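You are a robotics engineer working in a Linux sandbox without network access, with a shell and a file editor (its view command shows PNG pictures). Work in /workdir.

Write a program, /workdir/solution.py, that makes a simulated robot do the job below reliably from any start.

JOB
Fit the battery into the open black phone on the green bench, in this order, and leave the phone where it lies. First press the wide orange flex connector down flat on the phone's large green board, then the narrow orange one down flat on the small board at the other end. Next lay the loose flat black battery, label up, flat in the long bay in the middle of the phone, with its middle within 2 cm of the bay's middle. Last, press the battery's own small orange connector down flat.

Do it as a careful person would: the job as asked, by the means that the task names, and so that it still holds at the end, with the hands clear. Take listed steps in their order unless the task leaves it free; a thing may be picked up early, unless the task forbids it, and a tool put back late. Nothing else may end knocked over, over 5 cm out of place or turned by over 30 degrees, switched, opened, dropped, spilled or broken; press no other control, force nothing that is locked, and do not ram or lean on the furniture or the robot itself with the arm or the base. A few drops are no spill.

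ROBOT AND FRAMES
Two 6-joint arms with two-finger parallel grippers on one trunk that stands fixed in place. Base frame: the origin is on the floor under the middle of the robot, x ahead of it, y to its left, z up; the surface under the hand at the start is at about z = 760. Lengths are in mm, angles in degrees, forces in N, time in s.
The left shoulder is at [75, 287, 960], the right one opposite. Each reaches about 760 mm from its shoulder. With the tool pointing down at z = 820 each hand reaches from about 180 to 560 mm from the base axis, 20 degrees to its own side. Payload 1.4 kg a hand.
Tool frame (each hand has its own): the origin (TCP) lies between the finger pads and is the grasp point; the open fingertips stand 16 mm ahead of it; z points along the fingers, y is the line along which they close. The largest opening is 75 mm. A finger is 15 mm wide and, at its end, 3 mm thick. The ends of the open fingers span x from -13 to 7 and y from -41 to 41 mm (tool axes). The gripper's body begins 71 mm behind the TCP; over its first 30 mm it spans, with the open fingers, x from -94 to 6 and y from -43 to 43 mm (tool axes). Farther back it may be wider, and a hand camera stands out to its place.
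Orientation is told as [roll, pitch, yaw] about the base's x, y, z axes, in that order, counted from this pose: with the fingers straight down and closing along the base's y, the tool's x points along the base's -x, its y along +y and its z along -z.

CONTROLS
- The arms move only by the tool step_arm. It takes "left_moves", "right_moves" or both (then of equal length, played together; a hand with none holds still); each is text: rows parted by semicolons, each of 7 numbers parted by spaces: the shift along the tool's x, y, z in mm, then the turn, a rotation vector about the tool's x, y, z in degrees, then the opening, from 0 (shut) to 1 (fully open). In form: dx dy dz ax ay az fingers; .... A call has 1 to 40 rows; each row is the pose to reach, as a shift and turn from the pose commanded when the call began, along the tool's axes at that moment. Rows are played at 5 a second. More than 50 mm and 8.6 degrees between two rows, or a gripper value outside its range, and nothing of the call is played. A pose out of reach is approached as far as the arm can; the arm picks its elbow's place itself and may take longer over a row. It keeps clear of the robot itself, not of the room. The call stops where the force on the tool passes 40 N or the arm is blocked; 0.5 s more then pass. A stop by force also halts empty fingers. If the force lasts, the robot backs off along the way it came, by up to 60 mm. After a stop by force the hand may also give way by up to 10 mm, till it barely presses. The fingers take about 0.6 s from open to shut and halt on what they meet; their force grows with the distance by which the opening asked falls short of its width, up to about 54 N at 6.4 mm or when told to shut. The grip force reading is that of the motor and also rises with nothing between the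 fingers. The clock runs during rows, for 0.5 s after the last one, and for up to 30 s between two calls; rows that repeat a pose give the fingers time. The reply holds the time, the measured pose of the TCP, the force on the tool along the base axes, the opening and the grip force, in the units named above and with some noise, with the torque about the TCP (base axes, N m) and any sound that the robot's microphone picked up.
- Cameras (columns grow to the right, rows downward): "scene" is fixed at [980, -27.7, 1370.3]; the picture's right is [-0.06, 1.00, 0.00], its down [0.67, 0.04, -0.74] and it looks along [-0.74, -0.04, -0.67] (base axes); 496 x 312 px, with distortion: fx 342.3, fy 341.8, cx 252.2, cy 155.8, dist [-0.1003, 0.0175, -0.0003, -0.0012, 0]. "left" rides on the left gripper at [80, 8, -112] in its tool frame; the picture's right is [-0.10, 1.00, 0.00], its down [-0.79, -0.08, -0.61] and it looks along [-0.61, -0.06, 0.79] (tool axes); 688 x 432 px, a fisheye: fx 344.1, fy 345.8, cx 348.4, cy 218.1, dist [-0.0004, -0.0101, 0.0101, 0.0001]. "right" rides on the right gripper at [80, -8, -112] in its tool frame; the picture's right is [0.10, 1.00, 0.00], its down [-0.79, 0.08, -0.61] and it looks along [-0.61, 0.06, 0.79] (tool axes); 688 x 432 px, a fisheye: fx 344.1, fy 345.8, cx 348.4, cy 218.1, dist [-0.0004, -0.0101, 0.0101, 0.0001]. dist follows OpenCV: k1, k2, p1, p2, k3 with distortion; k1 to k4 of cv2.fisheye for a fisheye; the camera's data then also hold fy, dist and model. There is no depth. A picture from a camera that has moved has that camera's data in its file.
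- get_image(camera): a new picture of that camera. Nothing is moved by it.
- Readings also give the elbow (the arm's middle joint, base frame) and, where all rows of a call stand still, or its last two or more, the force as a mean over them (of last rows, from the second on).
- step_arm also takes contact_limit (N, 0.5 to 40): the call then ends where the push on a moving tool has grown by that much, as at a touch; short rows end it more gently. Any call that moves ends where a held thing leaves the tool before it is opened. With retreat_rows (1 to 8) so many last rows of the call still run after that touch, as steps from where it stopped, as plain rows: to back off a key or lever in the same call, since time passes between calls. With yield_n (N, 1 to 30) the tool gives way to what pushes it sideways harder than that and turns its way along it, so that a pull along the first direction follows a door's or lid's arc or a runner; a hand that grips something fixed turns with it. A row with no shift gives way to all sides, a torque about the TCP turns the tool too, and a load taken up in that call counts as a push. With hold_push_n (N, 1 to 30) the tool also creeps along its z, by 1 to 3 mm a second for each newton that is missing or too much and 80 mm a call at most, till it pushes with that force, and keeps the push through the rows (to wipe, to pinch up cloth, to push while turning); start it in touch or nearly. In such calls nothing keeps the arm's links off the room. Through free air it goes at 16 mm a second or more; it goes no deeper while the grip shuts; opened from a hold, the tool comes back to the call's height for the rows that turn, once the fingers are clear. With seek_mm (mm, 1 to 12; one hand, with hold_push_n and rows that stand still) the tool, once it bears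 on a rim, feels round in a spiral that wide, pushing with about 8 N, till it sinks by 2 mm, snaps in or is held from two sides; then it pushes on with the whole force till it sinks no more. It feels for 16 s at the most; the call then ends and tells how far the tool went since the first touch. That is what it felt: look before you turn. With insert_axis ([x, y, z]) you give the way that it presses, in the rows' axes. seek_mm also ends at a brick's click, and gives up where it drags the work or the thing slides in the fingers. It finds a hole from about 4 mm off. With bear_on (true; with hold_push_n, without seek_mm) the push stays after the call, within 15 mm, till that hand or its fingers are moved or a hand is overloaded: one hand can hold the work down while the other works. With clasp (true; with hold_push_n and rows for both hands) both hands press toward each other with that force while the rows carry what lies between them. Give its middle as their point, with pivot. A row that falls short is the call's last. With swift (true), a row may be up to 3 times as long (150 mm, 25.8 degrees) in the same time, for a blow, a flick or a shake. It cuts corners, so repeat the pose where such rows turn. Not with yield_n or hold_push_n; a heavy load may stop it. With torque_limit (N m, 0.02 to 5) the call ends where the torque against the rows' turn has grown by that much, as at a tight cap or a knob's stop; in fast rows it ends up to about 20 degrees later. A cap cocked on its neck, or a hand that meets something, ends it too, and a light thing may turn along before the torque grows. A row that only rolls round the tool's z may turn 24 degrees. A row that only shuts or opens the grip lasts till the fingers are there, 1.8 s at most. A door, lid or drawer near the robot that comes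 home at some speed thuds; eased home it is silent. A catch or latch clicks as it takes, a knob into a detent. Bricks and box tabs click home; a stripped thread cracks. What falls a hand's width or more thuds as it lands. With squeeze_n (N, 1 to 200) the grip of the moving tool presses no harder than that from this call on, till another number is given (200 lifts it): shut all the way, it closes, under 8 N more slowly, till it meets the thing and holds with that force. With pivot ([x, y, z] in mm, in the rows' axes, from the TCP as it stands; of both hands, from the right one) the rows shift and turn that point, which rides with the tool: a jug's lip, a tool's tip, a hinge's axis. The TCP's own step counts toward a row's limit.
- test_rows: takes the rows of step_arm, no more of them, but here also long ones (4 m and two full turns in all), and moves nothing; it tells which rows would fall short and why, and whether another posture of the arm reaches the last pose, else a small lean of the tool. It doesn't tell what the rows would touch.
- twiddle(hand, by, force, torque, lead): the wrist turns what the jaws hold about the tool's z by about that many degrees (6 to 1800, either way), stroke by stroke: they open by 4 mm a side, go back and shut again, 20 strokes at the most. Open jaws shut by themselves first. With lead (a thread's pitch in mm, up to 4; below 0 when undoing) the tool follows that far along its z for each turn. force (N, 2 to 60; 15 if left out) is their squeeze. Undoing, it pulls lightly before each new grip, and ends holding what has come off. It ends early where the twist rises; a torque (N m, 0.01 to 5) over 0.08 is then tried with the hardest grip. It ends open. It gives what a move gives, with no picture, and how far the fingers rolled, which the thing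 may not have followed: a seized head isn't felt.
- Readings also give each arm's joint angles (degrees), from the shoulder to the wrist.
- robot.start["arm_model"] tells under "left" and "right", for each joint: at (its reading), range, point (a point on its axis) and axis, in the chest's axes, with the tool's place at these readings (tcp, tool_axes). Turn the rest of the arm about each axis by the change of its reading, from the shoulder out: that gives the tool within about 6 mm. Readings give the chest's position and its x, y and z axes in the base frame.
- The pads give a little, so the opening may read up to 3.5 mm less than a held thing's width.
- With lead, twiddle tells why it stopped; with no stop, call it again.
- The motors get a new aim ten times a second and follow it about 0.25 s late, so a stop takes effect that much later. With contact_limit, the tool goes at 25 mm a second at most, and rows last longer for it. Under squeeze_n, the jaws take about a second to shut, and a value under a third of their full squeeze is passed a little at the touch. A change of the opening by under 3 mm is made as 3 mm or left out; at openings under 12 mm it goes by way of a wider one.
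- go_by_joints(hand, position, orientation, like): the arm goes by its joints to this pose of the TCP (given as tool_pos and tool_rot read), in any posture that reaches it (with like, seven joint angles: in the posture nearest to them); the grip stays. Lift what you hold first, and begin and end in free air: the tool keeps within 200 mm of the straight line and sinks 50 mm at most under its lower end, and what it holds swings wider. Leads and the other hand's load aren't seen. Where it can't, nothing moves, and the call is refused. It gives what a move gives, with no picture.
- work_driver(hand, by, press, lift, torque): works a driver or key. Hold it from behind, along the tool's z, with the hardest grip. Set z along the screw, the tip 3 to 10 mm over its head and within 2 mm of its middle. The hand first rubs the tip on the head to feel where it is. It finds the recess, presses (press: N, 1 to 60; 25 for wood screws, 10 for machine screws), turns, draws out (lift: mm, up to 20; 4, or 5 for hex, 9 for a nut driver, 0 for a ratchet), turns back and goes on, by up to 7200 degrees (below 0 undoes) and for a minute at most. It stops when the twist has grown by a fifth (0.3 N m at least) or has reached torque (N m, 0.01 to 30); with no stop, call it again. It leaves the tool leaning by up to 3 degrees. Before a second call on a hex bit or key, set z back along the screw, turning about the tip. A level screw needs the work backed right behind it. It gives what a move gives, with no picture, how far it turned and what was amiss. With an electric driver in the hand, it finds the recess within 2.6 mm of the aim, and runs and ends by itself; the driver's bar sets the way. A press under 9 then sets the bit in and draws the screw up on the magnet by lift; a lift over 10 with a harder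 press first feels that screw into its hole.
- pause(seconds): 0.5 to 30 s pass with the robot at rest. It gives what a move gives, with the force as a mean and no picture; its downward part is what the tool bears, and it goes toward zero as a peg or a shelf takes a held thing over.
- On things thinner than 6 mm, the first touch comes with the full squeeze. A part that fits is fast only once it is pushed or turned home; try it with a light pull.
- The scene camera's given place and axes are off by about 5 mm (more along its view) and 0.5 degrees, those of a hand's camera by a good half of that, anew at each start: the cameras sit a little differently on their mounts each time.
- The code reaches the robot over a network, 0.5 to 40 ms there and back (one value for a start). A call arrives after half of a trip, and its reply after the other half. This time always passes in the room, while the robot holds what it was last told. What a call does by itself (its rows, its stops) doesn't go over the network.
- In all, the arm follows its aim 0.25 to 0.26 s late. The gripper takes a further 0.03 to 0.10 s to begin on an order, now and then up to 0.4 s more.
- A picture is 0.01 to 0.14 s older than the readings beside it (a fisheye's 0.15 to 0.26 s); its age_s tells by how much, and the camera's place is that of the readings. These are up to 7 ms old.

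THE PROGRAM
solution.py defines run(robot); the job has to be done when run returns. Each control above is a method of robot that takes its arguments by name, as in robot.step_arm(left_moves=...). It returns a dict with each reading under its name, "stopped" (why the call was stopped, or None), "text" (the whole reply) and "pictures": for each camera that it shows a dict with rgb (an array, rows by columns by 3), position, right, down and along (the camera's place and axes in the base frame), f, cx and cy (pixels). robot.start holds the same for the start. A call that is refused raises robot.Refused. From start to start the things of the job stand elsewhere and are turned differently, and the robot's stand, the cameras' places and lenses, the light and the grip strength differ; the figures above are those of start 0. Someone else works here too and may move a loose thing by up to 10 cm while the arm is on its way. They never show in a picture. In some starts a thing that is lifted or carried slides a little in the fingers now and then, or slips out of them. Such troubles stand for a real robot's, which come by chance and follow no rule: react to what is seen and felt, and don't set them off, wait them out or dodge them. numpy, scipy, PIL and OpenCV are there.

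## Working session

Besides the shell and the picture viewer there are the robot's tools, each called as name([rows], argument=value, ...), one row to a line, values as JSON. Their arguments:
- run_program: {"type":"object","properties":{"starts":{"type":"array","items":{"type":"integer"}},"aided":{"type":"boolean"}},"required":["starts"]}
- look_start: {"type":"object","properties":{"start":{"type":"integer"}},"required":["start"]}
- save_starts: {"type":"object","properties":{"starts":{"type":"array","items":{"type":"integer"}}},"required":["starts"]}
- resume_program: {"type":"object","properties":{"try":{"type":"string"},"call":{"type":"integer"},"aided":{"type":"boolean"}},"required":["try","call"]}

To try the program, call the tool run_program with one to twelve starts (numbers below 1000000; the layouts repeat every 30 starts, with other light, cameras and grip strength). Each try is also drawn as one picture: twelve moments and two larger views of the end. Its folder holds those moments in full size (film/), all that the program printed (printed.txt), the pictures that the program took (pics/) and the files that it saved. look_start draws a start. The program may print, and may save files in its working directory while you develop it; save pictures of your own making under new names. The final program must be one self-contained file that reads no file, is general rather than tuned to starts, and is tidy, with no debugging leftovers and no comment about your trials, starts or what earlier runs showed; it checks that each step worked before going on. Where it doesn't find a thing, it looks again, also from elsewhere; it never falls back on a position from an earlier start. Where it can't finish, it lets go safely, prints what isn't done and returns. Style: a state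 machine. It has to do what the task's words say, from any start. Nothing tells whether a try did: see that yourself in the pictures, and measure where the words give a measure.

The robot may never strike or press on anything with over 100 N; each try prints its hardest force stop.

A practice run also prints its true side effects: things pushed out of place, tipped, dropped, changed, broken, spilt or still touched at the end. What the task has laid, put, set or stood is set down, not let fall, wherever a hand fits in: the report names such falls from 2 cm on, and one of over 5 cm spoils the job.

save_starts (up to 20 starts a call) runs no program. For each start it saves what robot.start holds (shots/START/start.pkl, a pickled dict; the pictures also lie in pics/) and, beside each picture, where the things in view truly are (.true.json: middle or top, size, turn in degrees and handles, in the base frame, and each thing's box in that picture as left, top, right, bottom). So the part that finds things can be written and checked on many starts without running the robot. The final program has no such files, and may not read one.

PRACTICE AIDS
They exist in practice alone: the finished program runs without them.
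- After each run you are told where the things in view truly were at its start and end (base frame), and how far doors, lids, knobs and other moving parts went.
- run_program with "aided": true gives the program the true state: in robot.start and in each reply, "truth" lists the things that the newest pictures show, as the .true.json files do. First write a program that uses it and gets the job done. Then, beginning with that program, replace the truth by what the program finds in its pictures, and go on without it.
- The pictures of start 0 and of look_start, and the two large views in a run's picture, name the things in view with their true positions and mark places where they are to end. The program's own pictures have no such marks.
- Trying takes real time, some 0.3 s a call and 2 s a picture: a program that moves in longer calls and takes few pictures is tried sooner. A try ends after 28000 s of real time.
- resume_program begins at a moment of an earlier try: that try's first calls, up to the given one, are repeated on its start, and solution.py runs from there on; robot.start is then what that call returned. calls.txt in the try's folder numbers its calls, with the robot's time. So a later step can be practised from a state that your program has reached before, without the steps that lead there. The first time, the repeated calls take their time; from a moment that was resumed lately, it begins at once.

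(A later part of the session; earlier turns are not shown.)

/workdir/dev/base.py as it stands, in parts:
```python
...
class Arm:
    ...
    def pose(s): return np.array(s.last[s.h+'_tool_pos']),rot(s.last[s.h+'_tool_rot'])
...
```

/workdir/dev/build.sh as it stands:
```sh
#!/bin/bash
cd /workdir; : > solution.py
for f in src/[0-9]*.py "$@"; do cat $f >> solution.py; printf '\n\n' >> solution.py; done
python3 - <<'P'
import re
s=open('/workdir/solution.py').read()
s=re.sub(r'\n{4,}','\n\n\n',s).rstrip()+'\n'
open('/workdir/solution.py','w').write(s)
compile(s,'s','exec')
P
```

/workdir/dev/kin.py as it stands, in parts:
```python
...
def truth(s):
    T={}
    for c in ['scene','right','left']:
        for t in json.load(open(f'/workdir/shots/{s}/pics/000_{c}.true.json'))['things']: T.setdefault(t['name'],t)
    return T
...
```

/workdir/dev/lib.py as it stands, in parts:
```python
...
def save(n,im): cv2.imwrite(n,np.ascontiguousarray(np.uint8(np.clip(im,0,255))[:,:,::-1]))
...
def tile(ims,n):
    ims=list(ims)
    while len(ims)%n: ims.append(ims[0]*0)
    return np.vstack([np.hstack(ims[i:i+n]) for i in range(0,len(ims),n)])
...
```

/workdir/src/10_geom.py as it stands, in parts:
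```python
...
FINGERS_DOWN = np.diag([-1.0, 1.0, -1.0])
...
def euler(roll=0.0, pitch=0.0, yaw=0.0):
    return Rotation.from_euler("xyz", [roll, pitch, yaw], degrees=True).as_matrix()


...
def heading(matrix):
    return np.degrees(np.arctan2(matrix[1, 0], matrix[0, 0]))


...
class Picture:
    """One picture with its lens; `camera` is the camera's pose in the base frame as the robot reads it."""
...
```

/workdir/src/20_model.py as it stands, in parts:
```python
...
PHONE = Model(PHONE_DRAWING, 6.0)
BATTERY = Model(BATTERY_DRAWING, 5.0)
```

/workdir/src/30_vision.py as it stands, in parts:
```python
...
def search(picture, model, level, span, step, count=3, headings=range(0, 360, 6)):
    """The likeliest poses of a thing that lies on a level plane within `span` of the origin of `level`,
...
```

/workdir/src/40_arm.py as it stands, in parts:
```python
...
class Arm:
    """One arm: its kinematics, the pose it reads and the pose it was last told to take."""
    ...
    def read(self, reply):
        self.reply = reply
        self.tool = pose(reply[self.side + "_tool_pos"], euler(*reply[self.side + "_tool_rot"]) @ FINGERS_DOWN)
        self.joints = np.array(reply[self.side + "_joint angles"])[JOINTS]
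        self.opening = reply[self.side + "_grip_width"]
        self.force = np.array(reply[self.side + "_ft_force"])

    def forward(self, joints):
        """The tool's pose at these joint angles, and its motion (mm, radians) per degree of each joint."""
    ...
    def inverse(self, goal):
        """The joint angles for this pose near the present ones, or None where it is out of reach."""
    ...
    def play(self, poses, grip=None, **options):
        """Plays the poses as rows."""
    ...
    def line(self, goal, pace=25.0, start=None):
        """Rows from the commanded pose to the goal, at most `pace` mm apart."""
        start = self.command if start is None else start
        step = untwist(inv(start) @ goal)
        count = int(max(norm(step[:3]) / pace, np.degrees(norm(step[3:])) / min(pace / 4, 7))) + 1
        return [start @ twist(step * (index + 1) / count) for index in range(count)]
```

View /workdir/dev/a.png

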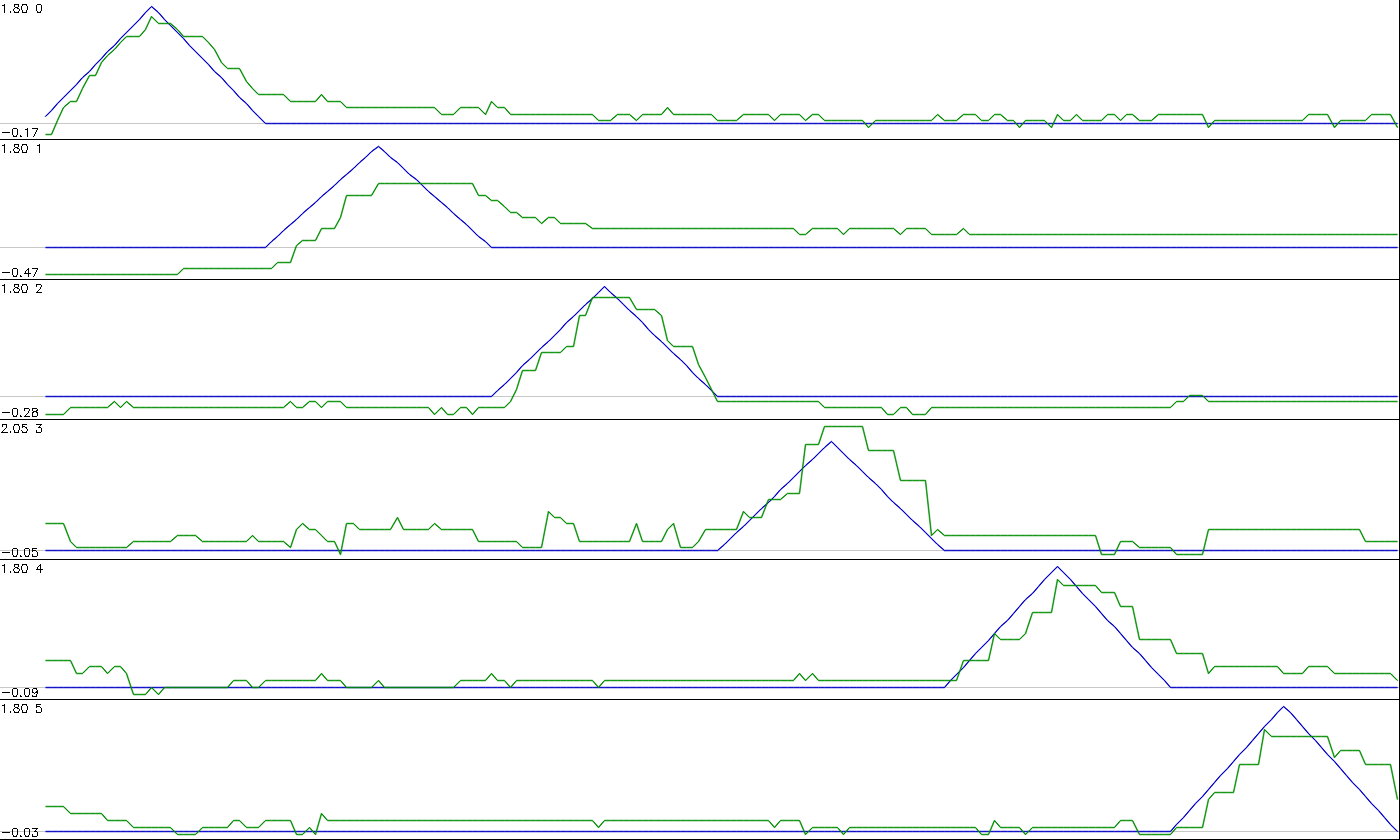

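View /workdir/start0/pics/000_scene.png

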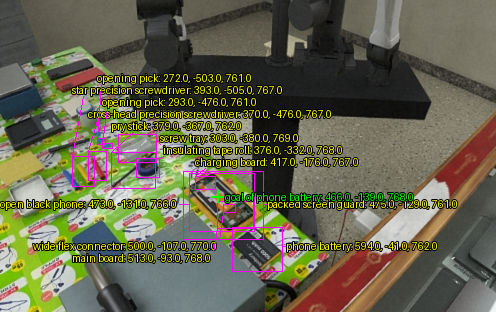

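```bash
cd /workdir; python3 -c "
import cv2,numpy as np
ims=[cv2.imread('runs/006_start14/pics/%s_right.png'%n) for n in ['010','015','020','024']]
cv2.imwrite('dev/a.png',np.vstack([np.hstack(ims[:2]),np.hstack(ims[2:])]))"; cat runs/006_start14/calls.txt | cut -c1-150 | head -30; cat dev/kin.py
```

```text
1 2.3 s step_arm
2 4.6 s step_arm
3 6.3 s step_arm
4 7.9 s step_arm
5 7.9 s get_image
6 9.6 s step_arm
7 9.6 s get_image
8 11.3 s step_arm
9 11.3 s get_image
10 13.0 s step_arm
11 13.0 s get_image
12 15.3 s step_arm
13 15.3 s get_image
14 17.1 s step_arm
15 17.1 s get_image
16 19.2 s step_arm
17 19.2 s get_image
18 20.9 s step_arm
19 20.9 s get_image
20 22.6 s step_arm
21 22.6 s get_image
import numpy as np, pickle, json
from scipy.spatial.transform import Rotation as Rot
from scipy.optimize import least_squares
R0=np.diag([-1.,1,-1])
def rot(rpy): return Rot.from_euler('xyz',rpy,degrees=True).as_matrix()@R0
class Kin:
    def __init__(s,m,chest=(0,0,960)):
        s.m=m; s.c=np.array(chest,float); s.idx=[0,1,3,4,5,6]
    def fk(s,q):
        m=s.m; R=np.eye(3); t=np.zeros(3)
        for i in s.idx:
            a=np.array(m['axis'][i]);p=np.array(m['point'][i])
            Ri=Rot.from_rotvec(a*np.radians(q[i]-m['at'][i])).as_matrix()
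            t=t+R@(p-Ri@p); R=R@Ri
        return R@np.array(m['tcp'])+t+s.c, R@np.array(m['tool_axes']).T
    def ik(s,p,R,q0=None):
        q0=np.array(s.m['at'] if q0 is None else q0,float); rg=np.array(s.m['range'])[s.idx]
        def f(x):
            q=q0.copy();q[s.idx]=x; pp,RR=s.fk(q)
            return np.r_[pp-p,Rot.from_matrix(RR@R.T).as_rotvec()*300]
        r=least_squares(f,np.clip(q0[s.idx],rg[:,0]+.1,rg[:,1]-.1),bounds=(rg[:,0],rg[:,1]))
        q=q0.copy();q[s.idx]=r.x
        return q,np.linalg.norm(r.fun)
def truth(s):
    T={}
    for c in ['scene','right','left']:
        for t in json.load(open(f'/workdir/shots/{s}/pics/000_{c}.true.json'))['things']: T.setdefault(t['name'],t)
    return T
if __name__=='__main__':
    st=pickle.load(open('shots/0/start.pkl','rb'))
    K={h:Kin(st['arm_model'][h]) for h in ['left','right']}
    for s in range(30):
        T=truth(s); b=np.array(T['phone battery']['centre']); p=np.array(T['open black phone']['centre'])
        u=np.array([.707,.707,0]); out=[]
        for h,yaw in [('right',45),('left',45),('left',-135)]:
            o=[]
            for tgt in [b+[0,0,14],p-10*u+[0,0,20],p+42*u+[0,0,18]]:
                ok=None
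                for th in range(0,60,5):
                    q,e=K[h].ik(tgt,rot([0,-th if yaw>0 else th,yaw]))
                    if e<1 and q[3]>30: ok=th;break
                o.append(ok)
            out.append(o)
        print(s,b,out)
def jac(K,q):
    p,R=K.fk(q);J=[]
    for i in K.idx:
        d=np.array(q,float);d[i]+=1e-3;p2,R2=K.fk(d)
        J.append(np.r_[(p2-p)/1000,Rot.from_matrix(R2@R.T).as_rotvec()]/np.radians(1e-3))
    return np.array(J).T
```

View /workdir/dev/a.png

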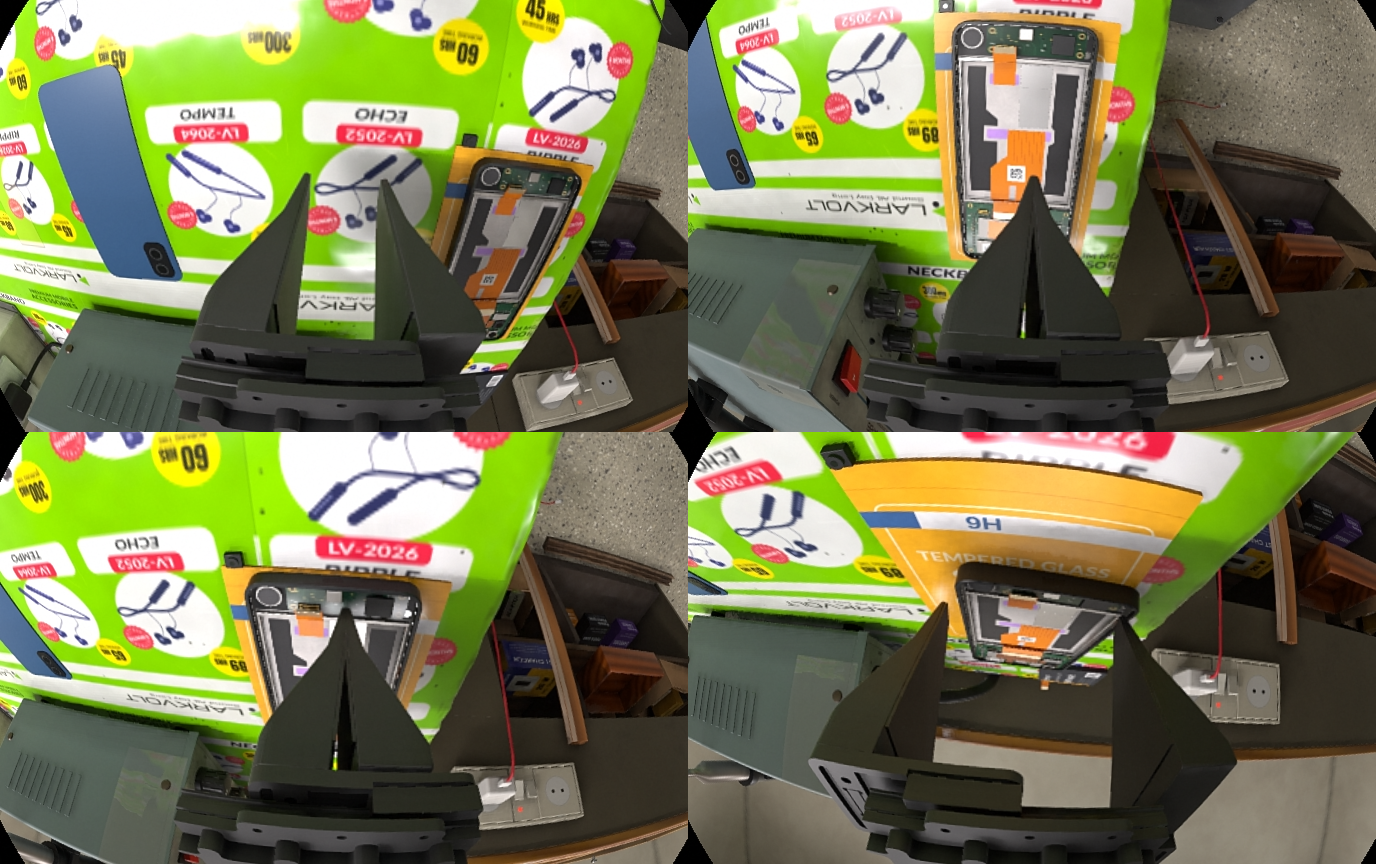

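```bash
cd /workdir; cat > dev/r1.py <<'E'
exec(open('dev/lib.py').read())
sys.path.insert(0,'dev');from kin import truth
class R: pass
r=R();r.start=pickle.load(open('shots/0/start.pkl','rb'))
A=Arm(r,'right');print(A.limits.tolist());print(A.pivots.tolist(),A.axes.tolist(),A.rest_tool[:3,3],A.rest)
for s in range(30):
    r.start=pickle.load(open(f'shots/{s}/start.pkl','rb'));A=Arm(r,'right')
    T=truth(s);b=pose(np.r_[T['phone battery']['centre'][:2],760],euler(yaw=45));p=pose(np.r_[T['open black phone']['centre'][:2],760],euler(yaw=44))
    o=[]
    for du,h in[(0,1),(-15,1),(-30,1),(-30,30)]:
        for th in range(0,60,2):
            q=A.inverse(b@pose([du,0,h],euler(pitch=-th)@FINGERS_DOWN)@pose([-6.5,0,-16]))
            if q is not None and q[2]>22: break
        o.append(th)
    print(s,np.round((inv(p)@b)[:2,3]),o,np.round(q),np.round(A.chest[:3,3]))
E
python3 dev/r1.py
```

```text
[[-148.0, 173.0], [-88.0, 118.0], [2.0, 175.0], [-88.0, 88.0], [2.0, 178.0], [-118.0, 118.0]]
[[60.0, -300.0, -40.9], [79.4, -295.3, 0.0], [123.7, -284.7, 260.0], [367.1, -226.2, 229.2], [405.7, -217.0, 155.3], [367.4, -226.1, 119.9]] [[0.0, 0.0, 1.0], [-0.2335, 0.9724, 0.0], [-0.2335, 0.9724, 0.0], [-0.2335, 0.9724, 0.0], [-0.9724, -0.2335, -0.0024], [0.0016, 0.0036, -1.0]] [ 323.6 -225.6  -11.2] [ 13.5    9.93 100.86  69.07  89.82  13.43]
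0 [150. -19.] [26, 24, 20, 22] [ 24.  69.  36.  54.  82. -19.] [  0.  -0. 960.]
1 [151.  -4.] [10, 6, 2, 4] [36. 70. 34. 72. 89. -9.] [  0.  -0. 960.]
2 [161.  -4.] [28, 24, 22, 22] [ 26.  73.  28.  58.  83. -18.] [ -0.  -0. 960.]
3 [157.  47.] [20, 18, 14, 14] [42. 75. 24. 67. 89. -3.] [ -0.   0. 960.]
4 [167.  33.] [22, 20, 16, 18] [41. 69. 35. 57. 89. -4.] [ -0.  -0. 960.]
5 [158.  27.] [10, 6, 4, 4] [40. 73. 28. 75. 90. -5.] [ -0.   0. 960.]
6 [140.  18.] [18, 16, 12, 14] [ 34.  69.  36.  62.  87. -11.] [  0.   0. 960.]
7 [148.  18.] [30, 26, 24, 24] [39. 73. 29. 54. 88. -5.] [  0.  -0. 960.]
8 [192.  39.] [18, 16, 12, 14] [36. 69. 36. 62. 88. -9.] [ -0.  -0. 960.]
9 [152. -21.] [28, 24, 20, 22] [ 24.  71.  32.  56.  82. -20.] [ -0.  -0. 960.]
10 [163.  37.] [14, 12, 8, 8] [ 30.  76.  23.  74.  88. -15.] [  0.  -0. 960.]
11 [167.  57.] [24, 20, 18, 18] [38. 71. 31. 59. 88. -7.] [  0.   0. 960.]
12 [147.  53.] [18, 14, 12, 12] [43. 74. 26. 68. 89. -2.] [  0.   0. 960.]
13 [174.  26.] [26, 22, 20, 20] [ 35.  73.  29.  59.  86. -10.] [ -0.  -0. 960.]
14 [199.  50.] [42, 38, 36, 36] [37. 74. 31. 39. 85. -6.] [  0.   0. 960.]
15 [164.  28.] [12, 8, 4, 6] [40. 70. 33. 71. 89. -5.] [  0.   0. 960.]
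16 [168.  45.] [24, 20, 18, 18] [36. 74. 26. 62. 87. -8.] [ -0.  -0. 960.]
17 [140. -62.] [28, 26, 22, 22] [ 20.  76.  22.  62.  81. -24.] [  0.  -0. 960.]
18 [151.  43.] [8, 6, 2, 2] [41. 74. 26. 78. 90. -4.] [ -0.   0. 960.]
19 [188.  13.] [22, 18, 16, 16] [ 28.  72.  31.  62.  85. -17.] [ -0.   0. 960.]
20 [147. -35.] [34, 30, 28, 28] [ 28.  75.  27.  52.  82. -15.] [ -0.  -0. 960.]
21 [200.  47.] [42, 38, 34, 36] [42. 72. 35. 37. 88. -2.] [  0.  -0. 960.]
22 [209.  33.] [24, 22, 18, 20] [ 30.  70.  35.  56.  85. -14.] [  0.   0. 960.]
23 [154.  39.] [10, 8, 4, 4] [36. 75. 25. 77. 89. -9.] [ -0.  -0. 960.]
24 [184.  19.] [28, 26, 22, 22] [ 34.  76.  23.  60.  86. -10.] [ -0.  -0. 960.]
25 [197.  53.] [30, 28, 24, 24] [37. 75. 25. 56. 87. -7.] [  0.  -0. 960.]
26 [143.  48.] [18, 16, 12, 12] [37. 76. 22. 70. 88. -8.] [  0.   0. 960.]
27 [164.  24.] [24, 20, 18, 18] [ 34.  72.  30.  60.  87. -10.] [ -0.   0. 960.]
28 [159. -44.] [16, 12, 10, 10] [ 27.  72.  30.  69.  87. -18.] [  0.  -0. 960.]
29 [177.  17.] [36, 32, 30, 30] [39. 74. 28. 48. 87. -5.] [  0.  -0. 960.]
```

```bash
cd /workdir; cat > dev/s1.py <<'E'
exec(open('dev/lib.py').read())
sys.path.insert(0,'dev');from kin import truth
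for s in range(30):
    st=pickle.load(open(f'shots/{s}/start.pkl','rb'));T=truth(s);o=[]
    for cam in['scene','right']:
      p=Picture(st['pictures'][cam])
      for m,n in[(PHONE,'open black phone'),(BATTERY,'phone battery')][:2 if cam=='scene' else 1]:
        t=time.time();c=search(p,m,inv(p.camera)@pose([450,-50,760]),300,3.0,3,range(0,360,8))
        d=[norm((p.camera@x[1])[:2,3]-T[n]['centre'][:2]) for x in c];k=int(np.argmin(d))
        o.append('%d d%3d h%4d %.2f|%.2f'%(k,d[k],heading(p.camera@c[k][1]),c[k][0],c[1 if k==0 else 0][0]))
    print(s,'   '.join(o),'%.1f'%(time.time()-t))
E
python3 dev/s1.py
```

```text
0 0 d  3 h  40 0.63|0.35   0 d  3 h  48 0.65|0.58   0 d 18 h  40 0.41|0.28 0.7
1 0 d  8 h  39 0.67|0.33   0 d 11 h  48 0.69|0.53   2 d  7 h  48 0.27|0.62 0.7
2 0 d  6 h  48 0.63|0.33   0 d  8 h  48 0.76|0.51   0 d  5 h  40 0.42|0.26 0.7
3 0 d  7 h  40 0.61|0.35   1 d 48 h -15 0.53|0.53   0 d 19 h  40 0.60|0.33 0.7
4 0 d  6 h  39 0.64|0.34   0 d  9 h  48 0.63|0.50   0 d  6 h  40 0.45|0.33 0.7
5 0 d  2 h  39 0.64|0.33   0 d  0 h  48 0.59|0.56   0 d 11 h  48 0.67|0.37 0.7
6 0 d  8 h  48 0.65|0.33   0 d  7 h  48 0.59|0.55   2 d 11 h-136 0.31|0.60 0.7
7 0 d 10 h  39 0.60|0.35   0 d  9 h  48 0.59|0.51   0 d 17 h  48 0.68|0.30 0.7
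8 0 d 14 h  48 0.59|0.30   2 d 15 h  48 0.52|0.55   0 d  6 h  40 0.74|0.30 0.7
9 2 d  9 h  40 0.23|0.52   0 d  9 h  48 0.69|0.55   0 d  7 h  40 0.42|0.28 0.7
10 0 d  3 h  40 0.56|0.31   0 d  4 h  48 0.68|0.53   0 d  5 h  40 0.65|0.31 0.6
11 0 d  5 h  48 0.67|0.32   1 d 93 h  88 0.50|0.52   0 d  1 h  40 0.61|0.30 0.7
12 0 d  7 h  48 0.65|0.32   0 d  6 h  48 0.66|0.51   0 d  7 h  48 0.55|0.32 0.7
13 0 d  7 h  48 0.64|0.33   0 d  8 h  48 0.58|0.56   0 d  8 h  48 0.49|0.31 0.7
14 0 d  5 h  40 0.63|0.37   2 d 94 h -64 0.52|0.53   0 d  2 h  40 0.60|0.29 0.7
15 0 d  2 h  39 0.63|0.34   0 d  4 h  48 0.64|0.51   0 d 22 h  48 0.70|0.30 0.7
16 0 d  5 h  40 0.69|0.34   0 d  7 h  48 0.56|0.54   0 d  7 h  40 0.69|0.31 0.7
17 0 d  3 h  40 0.65|0.31   1 d 95 h  48 0.48|0.54   1 d  7 h  39 0.33|0.63 0.7
18 0 d 11 h  39 0.67|0.34   0 d 13 h  48 0.64|0.50   0 d 11 h  40 0.63|0.33 0.7
19 0 d  3 h  48 0.61|0.36   0 d  4 h  48 0.57|0.51   0 d  5 h  39 0.40|0.32 0.7
20 0 d  4 h  48 0.60|0.38   2 d  8 h  48 0.50|0.54   0 d  4 h  40 0.28|0.23 0.7
21 0 d  8 h  40 0.67|0.32   2 d  6 h  48 0.48|0.50   0 d 14 h  48 0.61|0.31 0.7
22 0 d  2 h  40 0.50|0.27   0 d  1 h  48 0.62|0.53   0 d  1 h  40 0.54|0.30 0.7
23 0 d  6 h  48 0.53|0.29   0 d  8 h  48 0.67|0.57   0 d  6 h  48 0.54|0.31 0.7
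24 0 d  1 h  48 0.64|0.34   1 d  2 h  48 0.56|0.58   0 d 24 h  48 0.64|0.29 0.7
25 0 d 10 h  39 0.70|0.31   2 d126 h -48 0.48|0.50   1 d  1 h  48 0.31|0.63 0.7
26 0 d  6 h  40 0.62|0.34   2 d 85 h -48 0.47|0.55   2 d  9 h-136 0.25|0.54 0.7
27 0 d  4 h  48 0.62|0.34   0 d  2 h  48 0.65|0.54   0 d  7 h  48 0.46|0.32 0.7
28 0 d  5 h  40 0.68|0.36   0 d  5 h  40 0.61|0.56   0 d 12 h  48 0.72|0.30 0.7
29 0 d  9 h  48 0.64|0.34   0 d  7 h  48 0.67|0.54   0 d  5 h  48 0.55|0.32 0.7
```

```bash
cd /workdir; cat > dev/x2.py <<'E'
import pickle
def run(robot):
    T={t['name']:t for t in robot.start['truth']}; ph=pose(np.r_[T['open black phone']['centre'][:2],760],euler(yaw=44))
    A=Arm(robot,'right');B=Arm(robot,'left');B.play(B.line(pose([250,300,1000],FINGERS_DOWN)))
    home=ph@pose([-50,-130,80],euler(pitch=-25)@FINGERS_DOWN)
    A.play(A.line(pose([0,0,60])@home)+A.line(home,start=pose([0,0,60])@home)+[home]*2,grip=0);q0=A.inverse(home);D=[]
    def go(qs,tag,**k):
        A.play([A.forward(q)[0] for q in qs],**k);r=A.reply
        D.append((tag,qs[-1],A.joints,A.tool,np.r_[r['right_ft_force'],r['right_torque']],A.forward(A.joints)[1],r['stopped']));pickle.dump((q0,D),open('fric.pkl','wb'))
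    rng=np.random.default_rng(0)
    for k in range(20):
        q=q0+rng.uniform(-1.5,1.5,6);go([q],'x');go([q]*4,'free0')
    rot=Rotation.from_matrix(home[:3,:3]@FINGERS_DOWN).as_euler('xyz',degrees=True)
    r=robot.go_by_joints(hand='right',position=home[:3,3].tolist(),orientation=rot.tolist(),like=A.reply['right_joint angles']);print(r['text'][:600]);A.read(r);A.command=home
    for k in range(30):
        q=q0+rng.uniform(-1.5,1.5,6);go([q],'x');go([q]*4,'free1')
    for d in range(40,112,3):
        q=A.inverse(pose([0,0,-d])@home);go([q]*2,'x');go([q]*3,'press')
        print(d,np.round(A.tool[:3,3]-home[:3,3],1),np.round(q-A.joints,1),A.force)
        if A.force[2]>22 or A.reply['stopped']: break
    robot.get_image(camera='right')
    A.play(A.line(home))
E
dev/build.sh dev/x2.py
```

```text
(no output)
```

run_program(starts=[6], aided=true)

```text
start 6: the program ran to its end; ended at 158 s after 153 calls; force stops 0; side effects: none; picture: runs/009_start6/film.png
truly, at the start (base frame, mm): wide flex connector middle [465.0, -71.0, 770.0], turned to 24.1 degrees (shut 0.0, open 100.0); narrow flex connector middle [397.0, -148.0, 770.0], turned to 22.0 degrees (shut 0.0, open 100.0); phone battery middle [525.0, 14.0, 762.0], turned -135.0 degrees; open black phone middle [437.0, -96.0, 766.0], turned -136.0 degrees; battery connector middle [575.0, 31.0, 769.0], turned to 55.0 degrees (shut 0.0, open 100.0); insulating tape roll middle [341.0, -296.0, 768.0], turned -135.0 degrees; front camera module middle [402.0, -189.0, 762.0], turned -135.0 degrees; pry stick middle [344.0, -332.0, 762.0], turned -29.0 degrees; charging board middle [382.0, -141.0, 767.0], turned -136.0 degrees; USB plug middle [446.0, 223.0, 745.0], turned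 -47.0 degrees; screw tray middle [268.0, -345.0, 769.0], turned -135.0 degrees; antenna lead middle [251.0, -192.0, 761.0]; phone charger middle [478.0, 253.0, 745.0], turned -47.0 degrees; cross-head precision screwdriver middle [335.0, -441.0, 767.0], turned -140.0 degrees; packed screen guard middle [440.0, -94.0, 761.0], turned -136.0 degrees; star precision screwdriver middle [358.0, -469.0, 767.0], turned -136.0 degrees
truly, at the end (base frame, mm): wide flex connector middle [465.0, -71.0, 770.0], turned to 24.1 degrees (shut 0.0, open 100.0); narrow flex connector middle [397.0, -148.0, 770.0], turned to 22.0 degrees (shut 0.0, open 100.0); phone battery middle [525.0, 14.0, 762.0], turned -135.0 degrees; open black phone middle [437.0, -96.0, 766.0], turned -136.0 degrees; battery connector middle [575.0, 31.0, 769.0], turned to 55.0 degrees (shut 0.0, open 100.0); front camera module middle [402.0, -189.0, 762.0], turned -135.0 degrees; charging board middle [382.0, -141.0, 767.0], turned -136.0 degrees; packed screen guard middle [440.0, -94.0, 761.0], turned -136.0 degrees; back cover middle [590.0, -322.0, 761.0], turned -132.0 degrees; station power switch middle [591.0, -96.0, 859.0], turned to -11.0 degrees (shut -11.0, open 11.0); air dial middle [584.0, -92.0, 800.0], turned to 135.0 degrees (shut 0.0, open 270.0); insulating tape roll middle [341.0, -296.0, 768.0], turned -135.0 degrees; main board middle [478.0, -57.0, 768.0], turned -138.0 degrees; pry stick middle [344.0, -332.0, 762.0], turned -29.0 degrees; heat dial middle [619.0, -57.0, 800.0], turned to 135.0 degrees (shut 0.0, open 270.0); tweezer arm middle [484.0, -434.0, 765.0], turned to -0.0 degrees (shut 0.0, open 4.0)
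truly, parts that move: wide flex connector turns from 0 (shut) to 100 (open) degrees: 24.1 at the start, 24.1 to 24.1 on the way, 24.1 at the end; narrow flex connector turns from 0 (shut) to 100 (open) degrees: 22 at the start, 22 to 22 on the way, 22 at the end; battery connector turns from 0 (shut) to 100 (open) degrees: 55 at the start, 55 to 55 on the way, 55 at the end; tweezer arm turns from 0 (shut) to 4 (open) degrees: -0 at the start, -0 to -0 on the way, -0 at the end; station power switch turns from -11 (shut) to 11 (open) degrees: -11 at the start, -11 to -11 on the way, -11 at the end; air dial turns from 0 (shut) to 270 (open) degrees: 135 at the start, 135 to 135 on the way, 135 at the end; heat dial turns from 0 (shut) to 270 (open) degrees: 135 at the start, 135 to 135 on the way, 135 at the end
clock: 47.1
left_tool_pos: [251.1, 301.2, 1000.2]
left_tool_rot: [0.5, -0.3, 0.1]
left_ft_force: [0.8, -0.7, 0.3]
left_torque: [0.08, 0.01, 0.04]
left_grip_width: 75.0
left_gripper_force: 0.0
left_joint angles: [0.1, -8.2, 0.0, 107.5, 80.3, 90.5, 0.2]
left_elbow: [43.1, 300.2, 1221.0]
right_tool_pos: [487.5, -224.9, 833.3]
right_tool_rot: [0.3, -23.9, 44.3]
right_ft_force: [3.6, 1.3, -1.7]
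right_torque: [-0.06, 0.07, 0.0]
right_grip_width: 0.0
right_gripper_force: 44.1
right_joint angles: [7.7, 32.3, 0.0, 97.4, 30.9, 75.7, -34.2]
right_elbow: [220.0, -277.9, 1182.9]
chest position: [0.2, 0.1, 
40 [  1.6  -0.1 -35.3] [-0.1  0.6  0.3 -0.4 -0.3 -0.2] [-0.3 -0.4  1.7]
43 [  1.7  -0.2 -37.1] [-0.1  0.6  0.5 -0.8 -0.3 -0.2] [-0.6  0.8  1.5]
46 [  1.7  -0.2 -40.2] [-0.1  0.7  0.4 -0.6 -0.3 -0.1] [-0.6  0.7  2.4]
49 [  2.   -0.2 -43. ] [-0.1  0.8  0.3 -0.6 -0.3 -0.1] [-0.8  0.   2.2]
52 [  2.   -0.1 -46. ] [-0.1  0.6  0.5 -0.6 -0.3 -0.1] [-0.7  0.5  0.8]
55 [  2.6   0.  -49. ] [-0.1  0.7  0.5 -0.5 -0.3 -0.1] [0.3 1.1 1.1]
58 [  2.4   0.1 -52.4] [-0.1  0.6  0.4 -0.5 -0.3 -0.1] [ 1.1 -0.6  0.9]
61 [  2.8   0.1 -54.4] [-0.1  0.8  0.5 -0.6 -0.3 -0.1] [ 0.3 -0.3  1.6]
64 [  1.9  -0.2 -58.4] [-0.1  0.6  0.4 -0.7 -0.3 -0.1] [0.  0.2 3. ]
67 [  1.8  -0.3 -62.1] [-0.1  0.5  0.4 -0.6 -0.3 -0.1] [-0.4 -0.4  1.8]
70 [  2.6   0.  -64.2] [-0.1  0.7  0.3 -0.5 -0.3 -0.1] [0.5 0.2 1.4]
73 [  2.2  -0.2 -67.3] [-0.1  0.7  0.2 -0.4 -0.3 -0.1] [-0.1  0.   1.3]
76 [  2.3   0.  -67.7] [-0.1  1.1  0.3 -0.9 -0.3 -0.1] [-0.6 -0.5  3.4]
79 [  2.2  -0.2 -67.7] [-0.   1.5  0.4 -1.4 -0.2 -0.1] [-2.3  0.1  4.9]
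82 [  2.3  -0.3 -67.8] [-0.   1.9  0.5 -1.9 -0.2 -0.1] [-1.4 -0.3  6.7]
85 [  2.2   0.  -68. ] [-0.   2.3  0.6 -2.4 -0.2 -0.1] [-3.7 -0.4  8.6]
88 [  2.3  -0.1 -68.1] [-0.   2.7  0.7 -2.9 -0.2 -0.1] [-3.1 -0.2 10.2]
91 [  2.2   0.  -68.2] [-0.   3.1  0.8 -3.3 -0.1 -0.1] [-4.5 -0.5 11.9]
94 [  2.2   0.1 -68.3] [-0.   3.5  0.9 -3.8 -0.  -0.1] [-6.5 -1.9 14.2]
97 [  2.1  -0.1 -68.3] [ 0.1  3.9  0.9 -4.3  0.2 -0.1] [-6.1 -1.8 14.5]
100 [  2.3   0.5 -68.4] [-0.   4.4  1.  -4.8  0.2 -0.1] [-7.5 -0.6 15.9]
103 [  2.3   0.4 -68.5] [ 0.1  4.8  1.  -5.3  0.3 -0.1] [-7.3 -2.8 17.6]
106 [  2.3   0.5 -68.6] [ 0.1  5.2  1.  -5.7  0.4 -0.1] [-9.3 -2.2 19.4]
109 [  2.3   0.7 -68.7] [ 0.1  5.6  1.1 -6.2  0.5 -0.2] [-10.9  -2.9  21.6]
```

```bash
cd /workdir; cat > dev/k1.py <<'E'
exec(open('dev/lib.py').read())
np.set_printoptions(suppress=True,precision=3,linewidth=200)
q0,D=pickle.load(open('runs/009_start6/fric.pkl','rb'))
for tag in['free0','free1','press']:
    S=[d for d in D if d[0]==tag]
    e=np.radians([d[1]-d[2] for d in S]);tau=[]
    for d in S:
        J=np.degrees(d[5]).copy();J[:3]/=1000;tau.append(-J.T@d[4])
    tau=np.array(tau)
    print(tag)
    for j in range(6):
        p=np.polyfit(e[:,j],tau[:,j],1);print(j,'K %.1f off %.2f Nm (%.2f deg) res %.3f deg; range %.2f mean %.2f'%(p[0],p[1],np.degrees(p[1]/p[0]),np.degrees(np.std(tau[:,j]-np.polyval(p,e[:,j]))/p[0]),np.degrees(np.ptp(e[:,j])),np.degrees(e[:,j].mean())))
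E
python3 dev/k1.py
```

```text
free0
0 K 71.3 off 0.04 Nm (0.03 deg) res 0.189 deg; range 0.56 mean 0.02
1 K 25.6 off -0.04 Nm (-0.10 deg) res 1.342 deg; range 2.11 mean 0.02
2 K 101.4 off -0.19 Nm (-0.11 deg) res 0.371 deg; range 1.63 mean 0.10
3 K 32.8 off 0.09 Nm (0.15 deg) res 1.146 deg; range 1.15 mean -0.15
4 K 6.2 off -0.02 Nm (-0.16 deg) res 1.331 deg; range 1.01 mean -0.09
5 K 3.2 off 0.01 Nm (0.22 deg) res 1.333 deg; range 0.92 mean -0.06
free1
0 K 73.3 off -0.04 Nm (-0.03 deg) res 0.138 deg; range 0.74 mean -0.01
1 K 16.6 off -0.06 Nm (-0.21 deg) res 1.628 deg; range 1.85 mean -0.18
2 K 78.1 off -0.22 Nm (-0.16 deg) res 0.405 deg; range 1.69 mean 0.10
3 K -31.8 off -0.09 Nm (0.16 deg) res -0.948 deg; range 1.07 mean -0.13
4 K 0.3 off 0.01 Nm (2.17 deg) res 24.125 deg; range 0.98 mean -0.11
5 K 1.5 off -0.01 Nm (-0.26 deg) res 2.942 deg; range 1.09 mean -0.04
press
0 K 76.3 off 0.08 Nm (0.06 deg) res 0.183 deg; range 0.20 mean -0.04
1 K 74.7 off -0.20 Nm (-0.16 deg) res 0.177 deg; range 5.08 mean 2.00
2 K 76.7 off -0.11 Nm (-0.08 deg) res 0.189 deg; range 0.85 mean 0.58
3 K 12.9 off 0.15 Nm (0.66 deg) res 0.605 deg; range 5.76 mean -2.07
4 K 10.2 off 0.08 Nm (0.46 deg) res 0.559 deg; range 0.80 mean -0.16
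5 K -7.4 off -0.06 Nm (0.50 deg) res -0.230 deg; range 0.10 mean -0.07
```

```bash
cd /workdir; cat > dev/x2.py <<'E'
import pickle
def run(robot):
    T={t['name']:t for t in robot.start['truth']}; ph=pose(np.r_[T['open black phone']['centre'][:2],760],euler(yaw=44))
    A=Arm(robot,'right');B=Arm(robot,'left');B.play(B.line(pose([250,300,1000],FINGERS_DOWN)))
    home=ph@pose([-10,0,70],euler(pitch=-22)@FINGERS_DOWN)
    A.play(A.line(pose([0,0,80])@home)+A.line(home,start=pose([0,0,80])@home)+[home]*2,grip=0);q0=A.inverse(home);D=[]
    rot=Rotation.from_matrix(home[:3,:3]@FINGERS_DOWN).as_euler('xyz',degrees=True)
    A.read(robot.go_by_joints(hand='right',position=home[:3,3].tolist(),orientation=rot.tolist(),like=A.reply['right_joint angles']));A.command=home
    rng=np.random.default_rng(0);LAG=np.array([.3,.7,.5,.35,.35,.35])
    for k in range(240):
        q=A.joints;s=np.sign(q0-q+rng.normal(0,.6,6));on=rng.random(6)<.6
        d=rng.uniform(-.1,.8,6)*on*s;off=d+s*LAG*on
        rows=[[q+off,q+d],[q+off,q+off,q+d],[q+off*.6,q+off*.8,q+off,q+off,q+d]][k%3]
        A.play([A.forward(x)[0] for x in rows]);D.append((k%3,d,off,A.joints-q))
    pickle.dump(D,open('fric.pkl','wb'))
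E
dev/build.sh dev/x2.py
```

```text
(no output)
```

run_program(starts=[7], aided=true)

```text
start 7: the program ran to its end; ended at 299 s after 243 calls; force stops 0; side effects: none; picture: runs/010_start7/film.png
truly, at the start (base frame, mm): wide flex connector middle [465.0, -1.0, 770.0], turned to 24.1 degrees (shut 0.0, open 100.0); narrow flex connector middle [397.0, -78.0, 770.0], turned to 22.0 degrees (shut 0.0, open 100.0); phone battery middle [531.0, 91.0, 762.0], turned -135.0 degrees; open black phone middle [437.0, -25.0, 766.0], turned -136.0 degrees; antenna lead middle [251.0, -122.0, 761.0]; USB plug middle [446.0, 293.0, 745.0], turned -47.0 degrees; charging board middle [382.0, -70.0, 767.0], turned -136.0 degrees; main board middle [478.0, 14.0, 768.0], turned -138.0 degrees; packed screen guard middle [440.0, -23.0, 761.0], turned -136.0 degrees; phone charger middle [478.0, 323.0, 745.0], turned -47.0 degrees; front camera module middle [402.0, -118.0, 762.0], turned -135.0 degrees; insulating tape roll middle [341.0, -226.0, 768.0], turned -135.0 degrees; screw tray middle [268.0, -274.0, 769.0], turned -135.0 degrees; charger socket switch middle [450.0, 372.0, 739.0], turned to 11.0 degrees (shut -11.0, open 11.0); station power switch middle [591.0, -26.0, 859.0], turned to -11.0 degrees (shut -11.0, open 11.0); pry stick middle [344.0, -261.0, 762.0], turned -29.0 degrees
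truly, at the end (base frame, mm): wide flex connector middle [465.0, -1.0, 770.0], turned to 24.1 degrees (shut 0.0, open 100.0); narrow flex connector middle [397.0, -78.0, 770.0], turned to 22.0 degrees (shut 0.0, open 100.0); phone battery middle [531.0, 91.0, 762.0], turned -135.0 degrees; open black phone middle [437.0, -25.0, 766.0], turned -136.0 degrees; packed screen guard middle [440.0, -23.0, 761.0], turned -136.0 degrees; charging board middle [382.0, -70.0, 767.0], turned -136.0 degrees; main board middle [478.0, 14.0, 768.0], turned -138.0 degrees; front camera module middle [402.0, -118.0, 762.0], turned -135.0 degrees; air dial middle [584.0, -21.0, 800.0], turned to 135.0 degrees (shut 0.0, open 270.0); station power switch middle [591.0, -26.0, 859.0], turned to -11.0 degrees (shut -11.0, open 11.0); heat dial middle [619.0, 14.0, 800.0], turned to 135.0 degrees (shut 0.0, open 270.0); antenna lead middle [251.0, -122.0, 761.0]; insulating tape roll middle [341.0, -226.0, 768.0], turned -135.0 degrees; pry stick middle [344.0, -261.0, 762.0], turned -29.0 degrees; back cover middle [590.0, -251.0, 761.0], turned -132.0 degrees; screw tray middle [268.0, -274.0, 769.0], turned -135.0 degrees
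truly, parts that move: wide flex connector turns from 0 (shut) to 100 (open) degrees: 24.1 at the start, 24.1 to 24.1 on the way, 24.1 at the end; narrow flex connector turns from 0 (shut) to 100 (open) degrees: 22 at the start, 22 to 22 on the way, 22 at the end; charger socket switch turns from -11 (shut) to 11 (open) degrees: 11 at the start, 11 to 11 on the way, 11 at the end; station power switch turns from -11 (shut) to 11 (open) degrees: -11 at the start, -11 to -11 on the way, -11 at the end; spare socket switch turns from -11 (shut) to 11 (open) degrees: -11 at the start, -11 to -11 on the way, -11 at the end; air dial turns from 0 (shut) to 270 (open) degrees: 135 at the start, 135 to 135 on the way, 135 at the end; heat dial turns from 0 (shut) to 270 (open) degrees: 135 at the start, 135 to 135 on the way, 135 at the end
```

```bash
cd /workdir; cat > dev/k2.py <<'E'
exec(open('dev/lib.py').read())
D=pickle.load(open(sorted(glob.glob('runs/*/fric.pkl'))[-1],'rb'));ims=[]
rng=np.random.default_rng(0)
for j in range(6):
    im=np.full((330,460,3),255,np.uint8);f=lambda x,y:(int(230+x*145),int(165-y*145))
    for g in np.arange(-1.5,1.6,.5): cv2.line(im,f(g,-2),f(g,2),(220,220,220));cv2.line(im,f(-2,g),f(2,g),(220,220,220))
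    cv2.line(im,f(0,-2),f(0,2),(0,0,0));cv2.line(im,f(-2,0),f(2,0),(0,0,0))
    for m,d,off,dq in D: cv2.circle(im,f(off[j],dq[j]+rng.normal(0,.01)),2,[(255,0,0),(0,160,0),(0,0,255)][m],-1)
    im[-1]=0;im[:,-1]=0;ims.append(im)
save('dev/a.png',tile(ims,3))
E
python3 dev/k2.py
```

```text
(no output)
```

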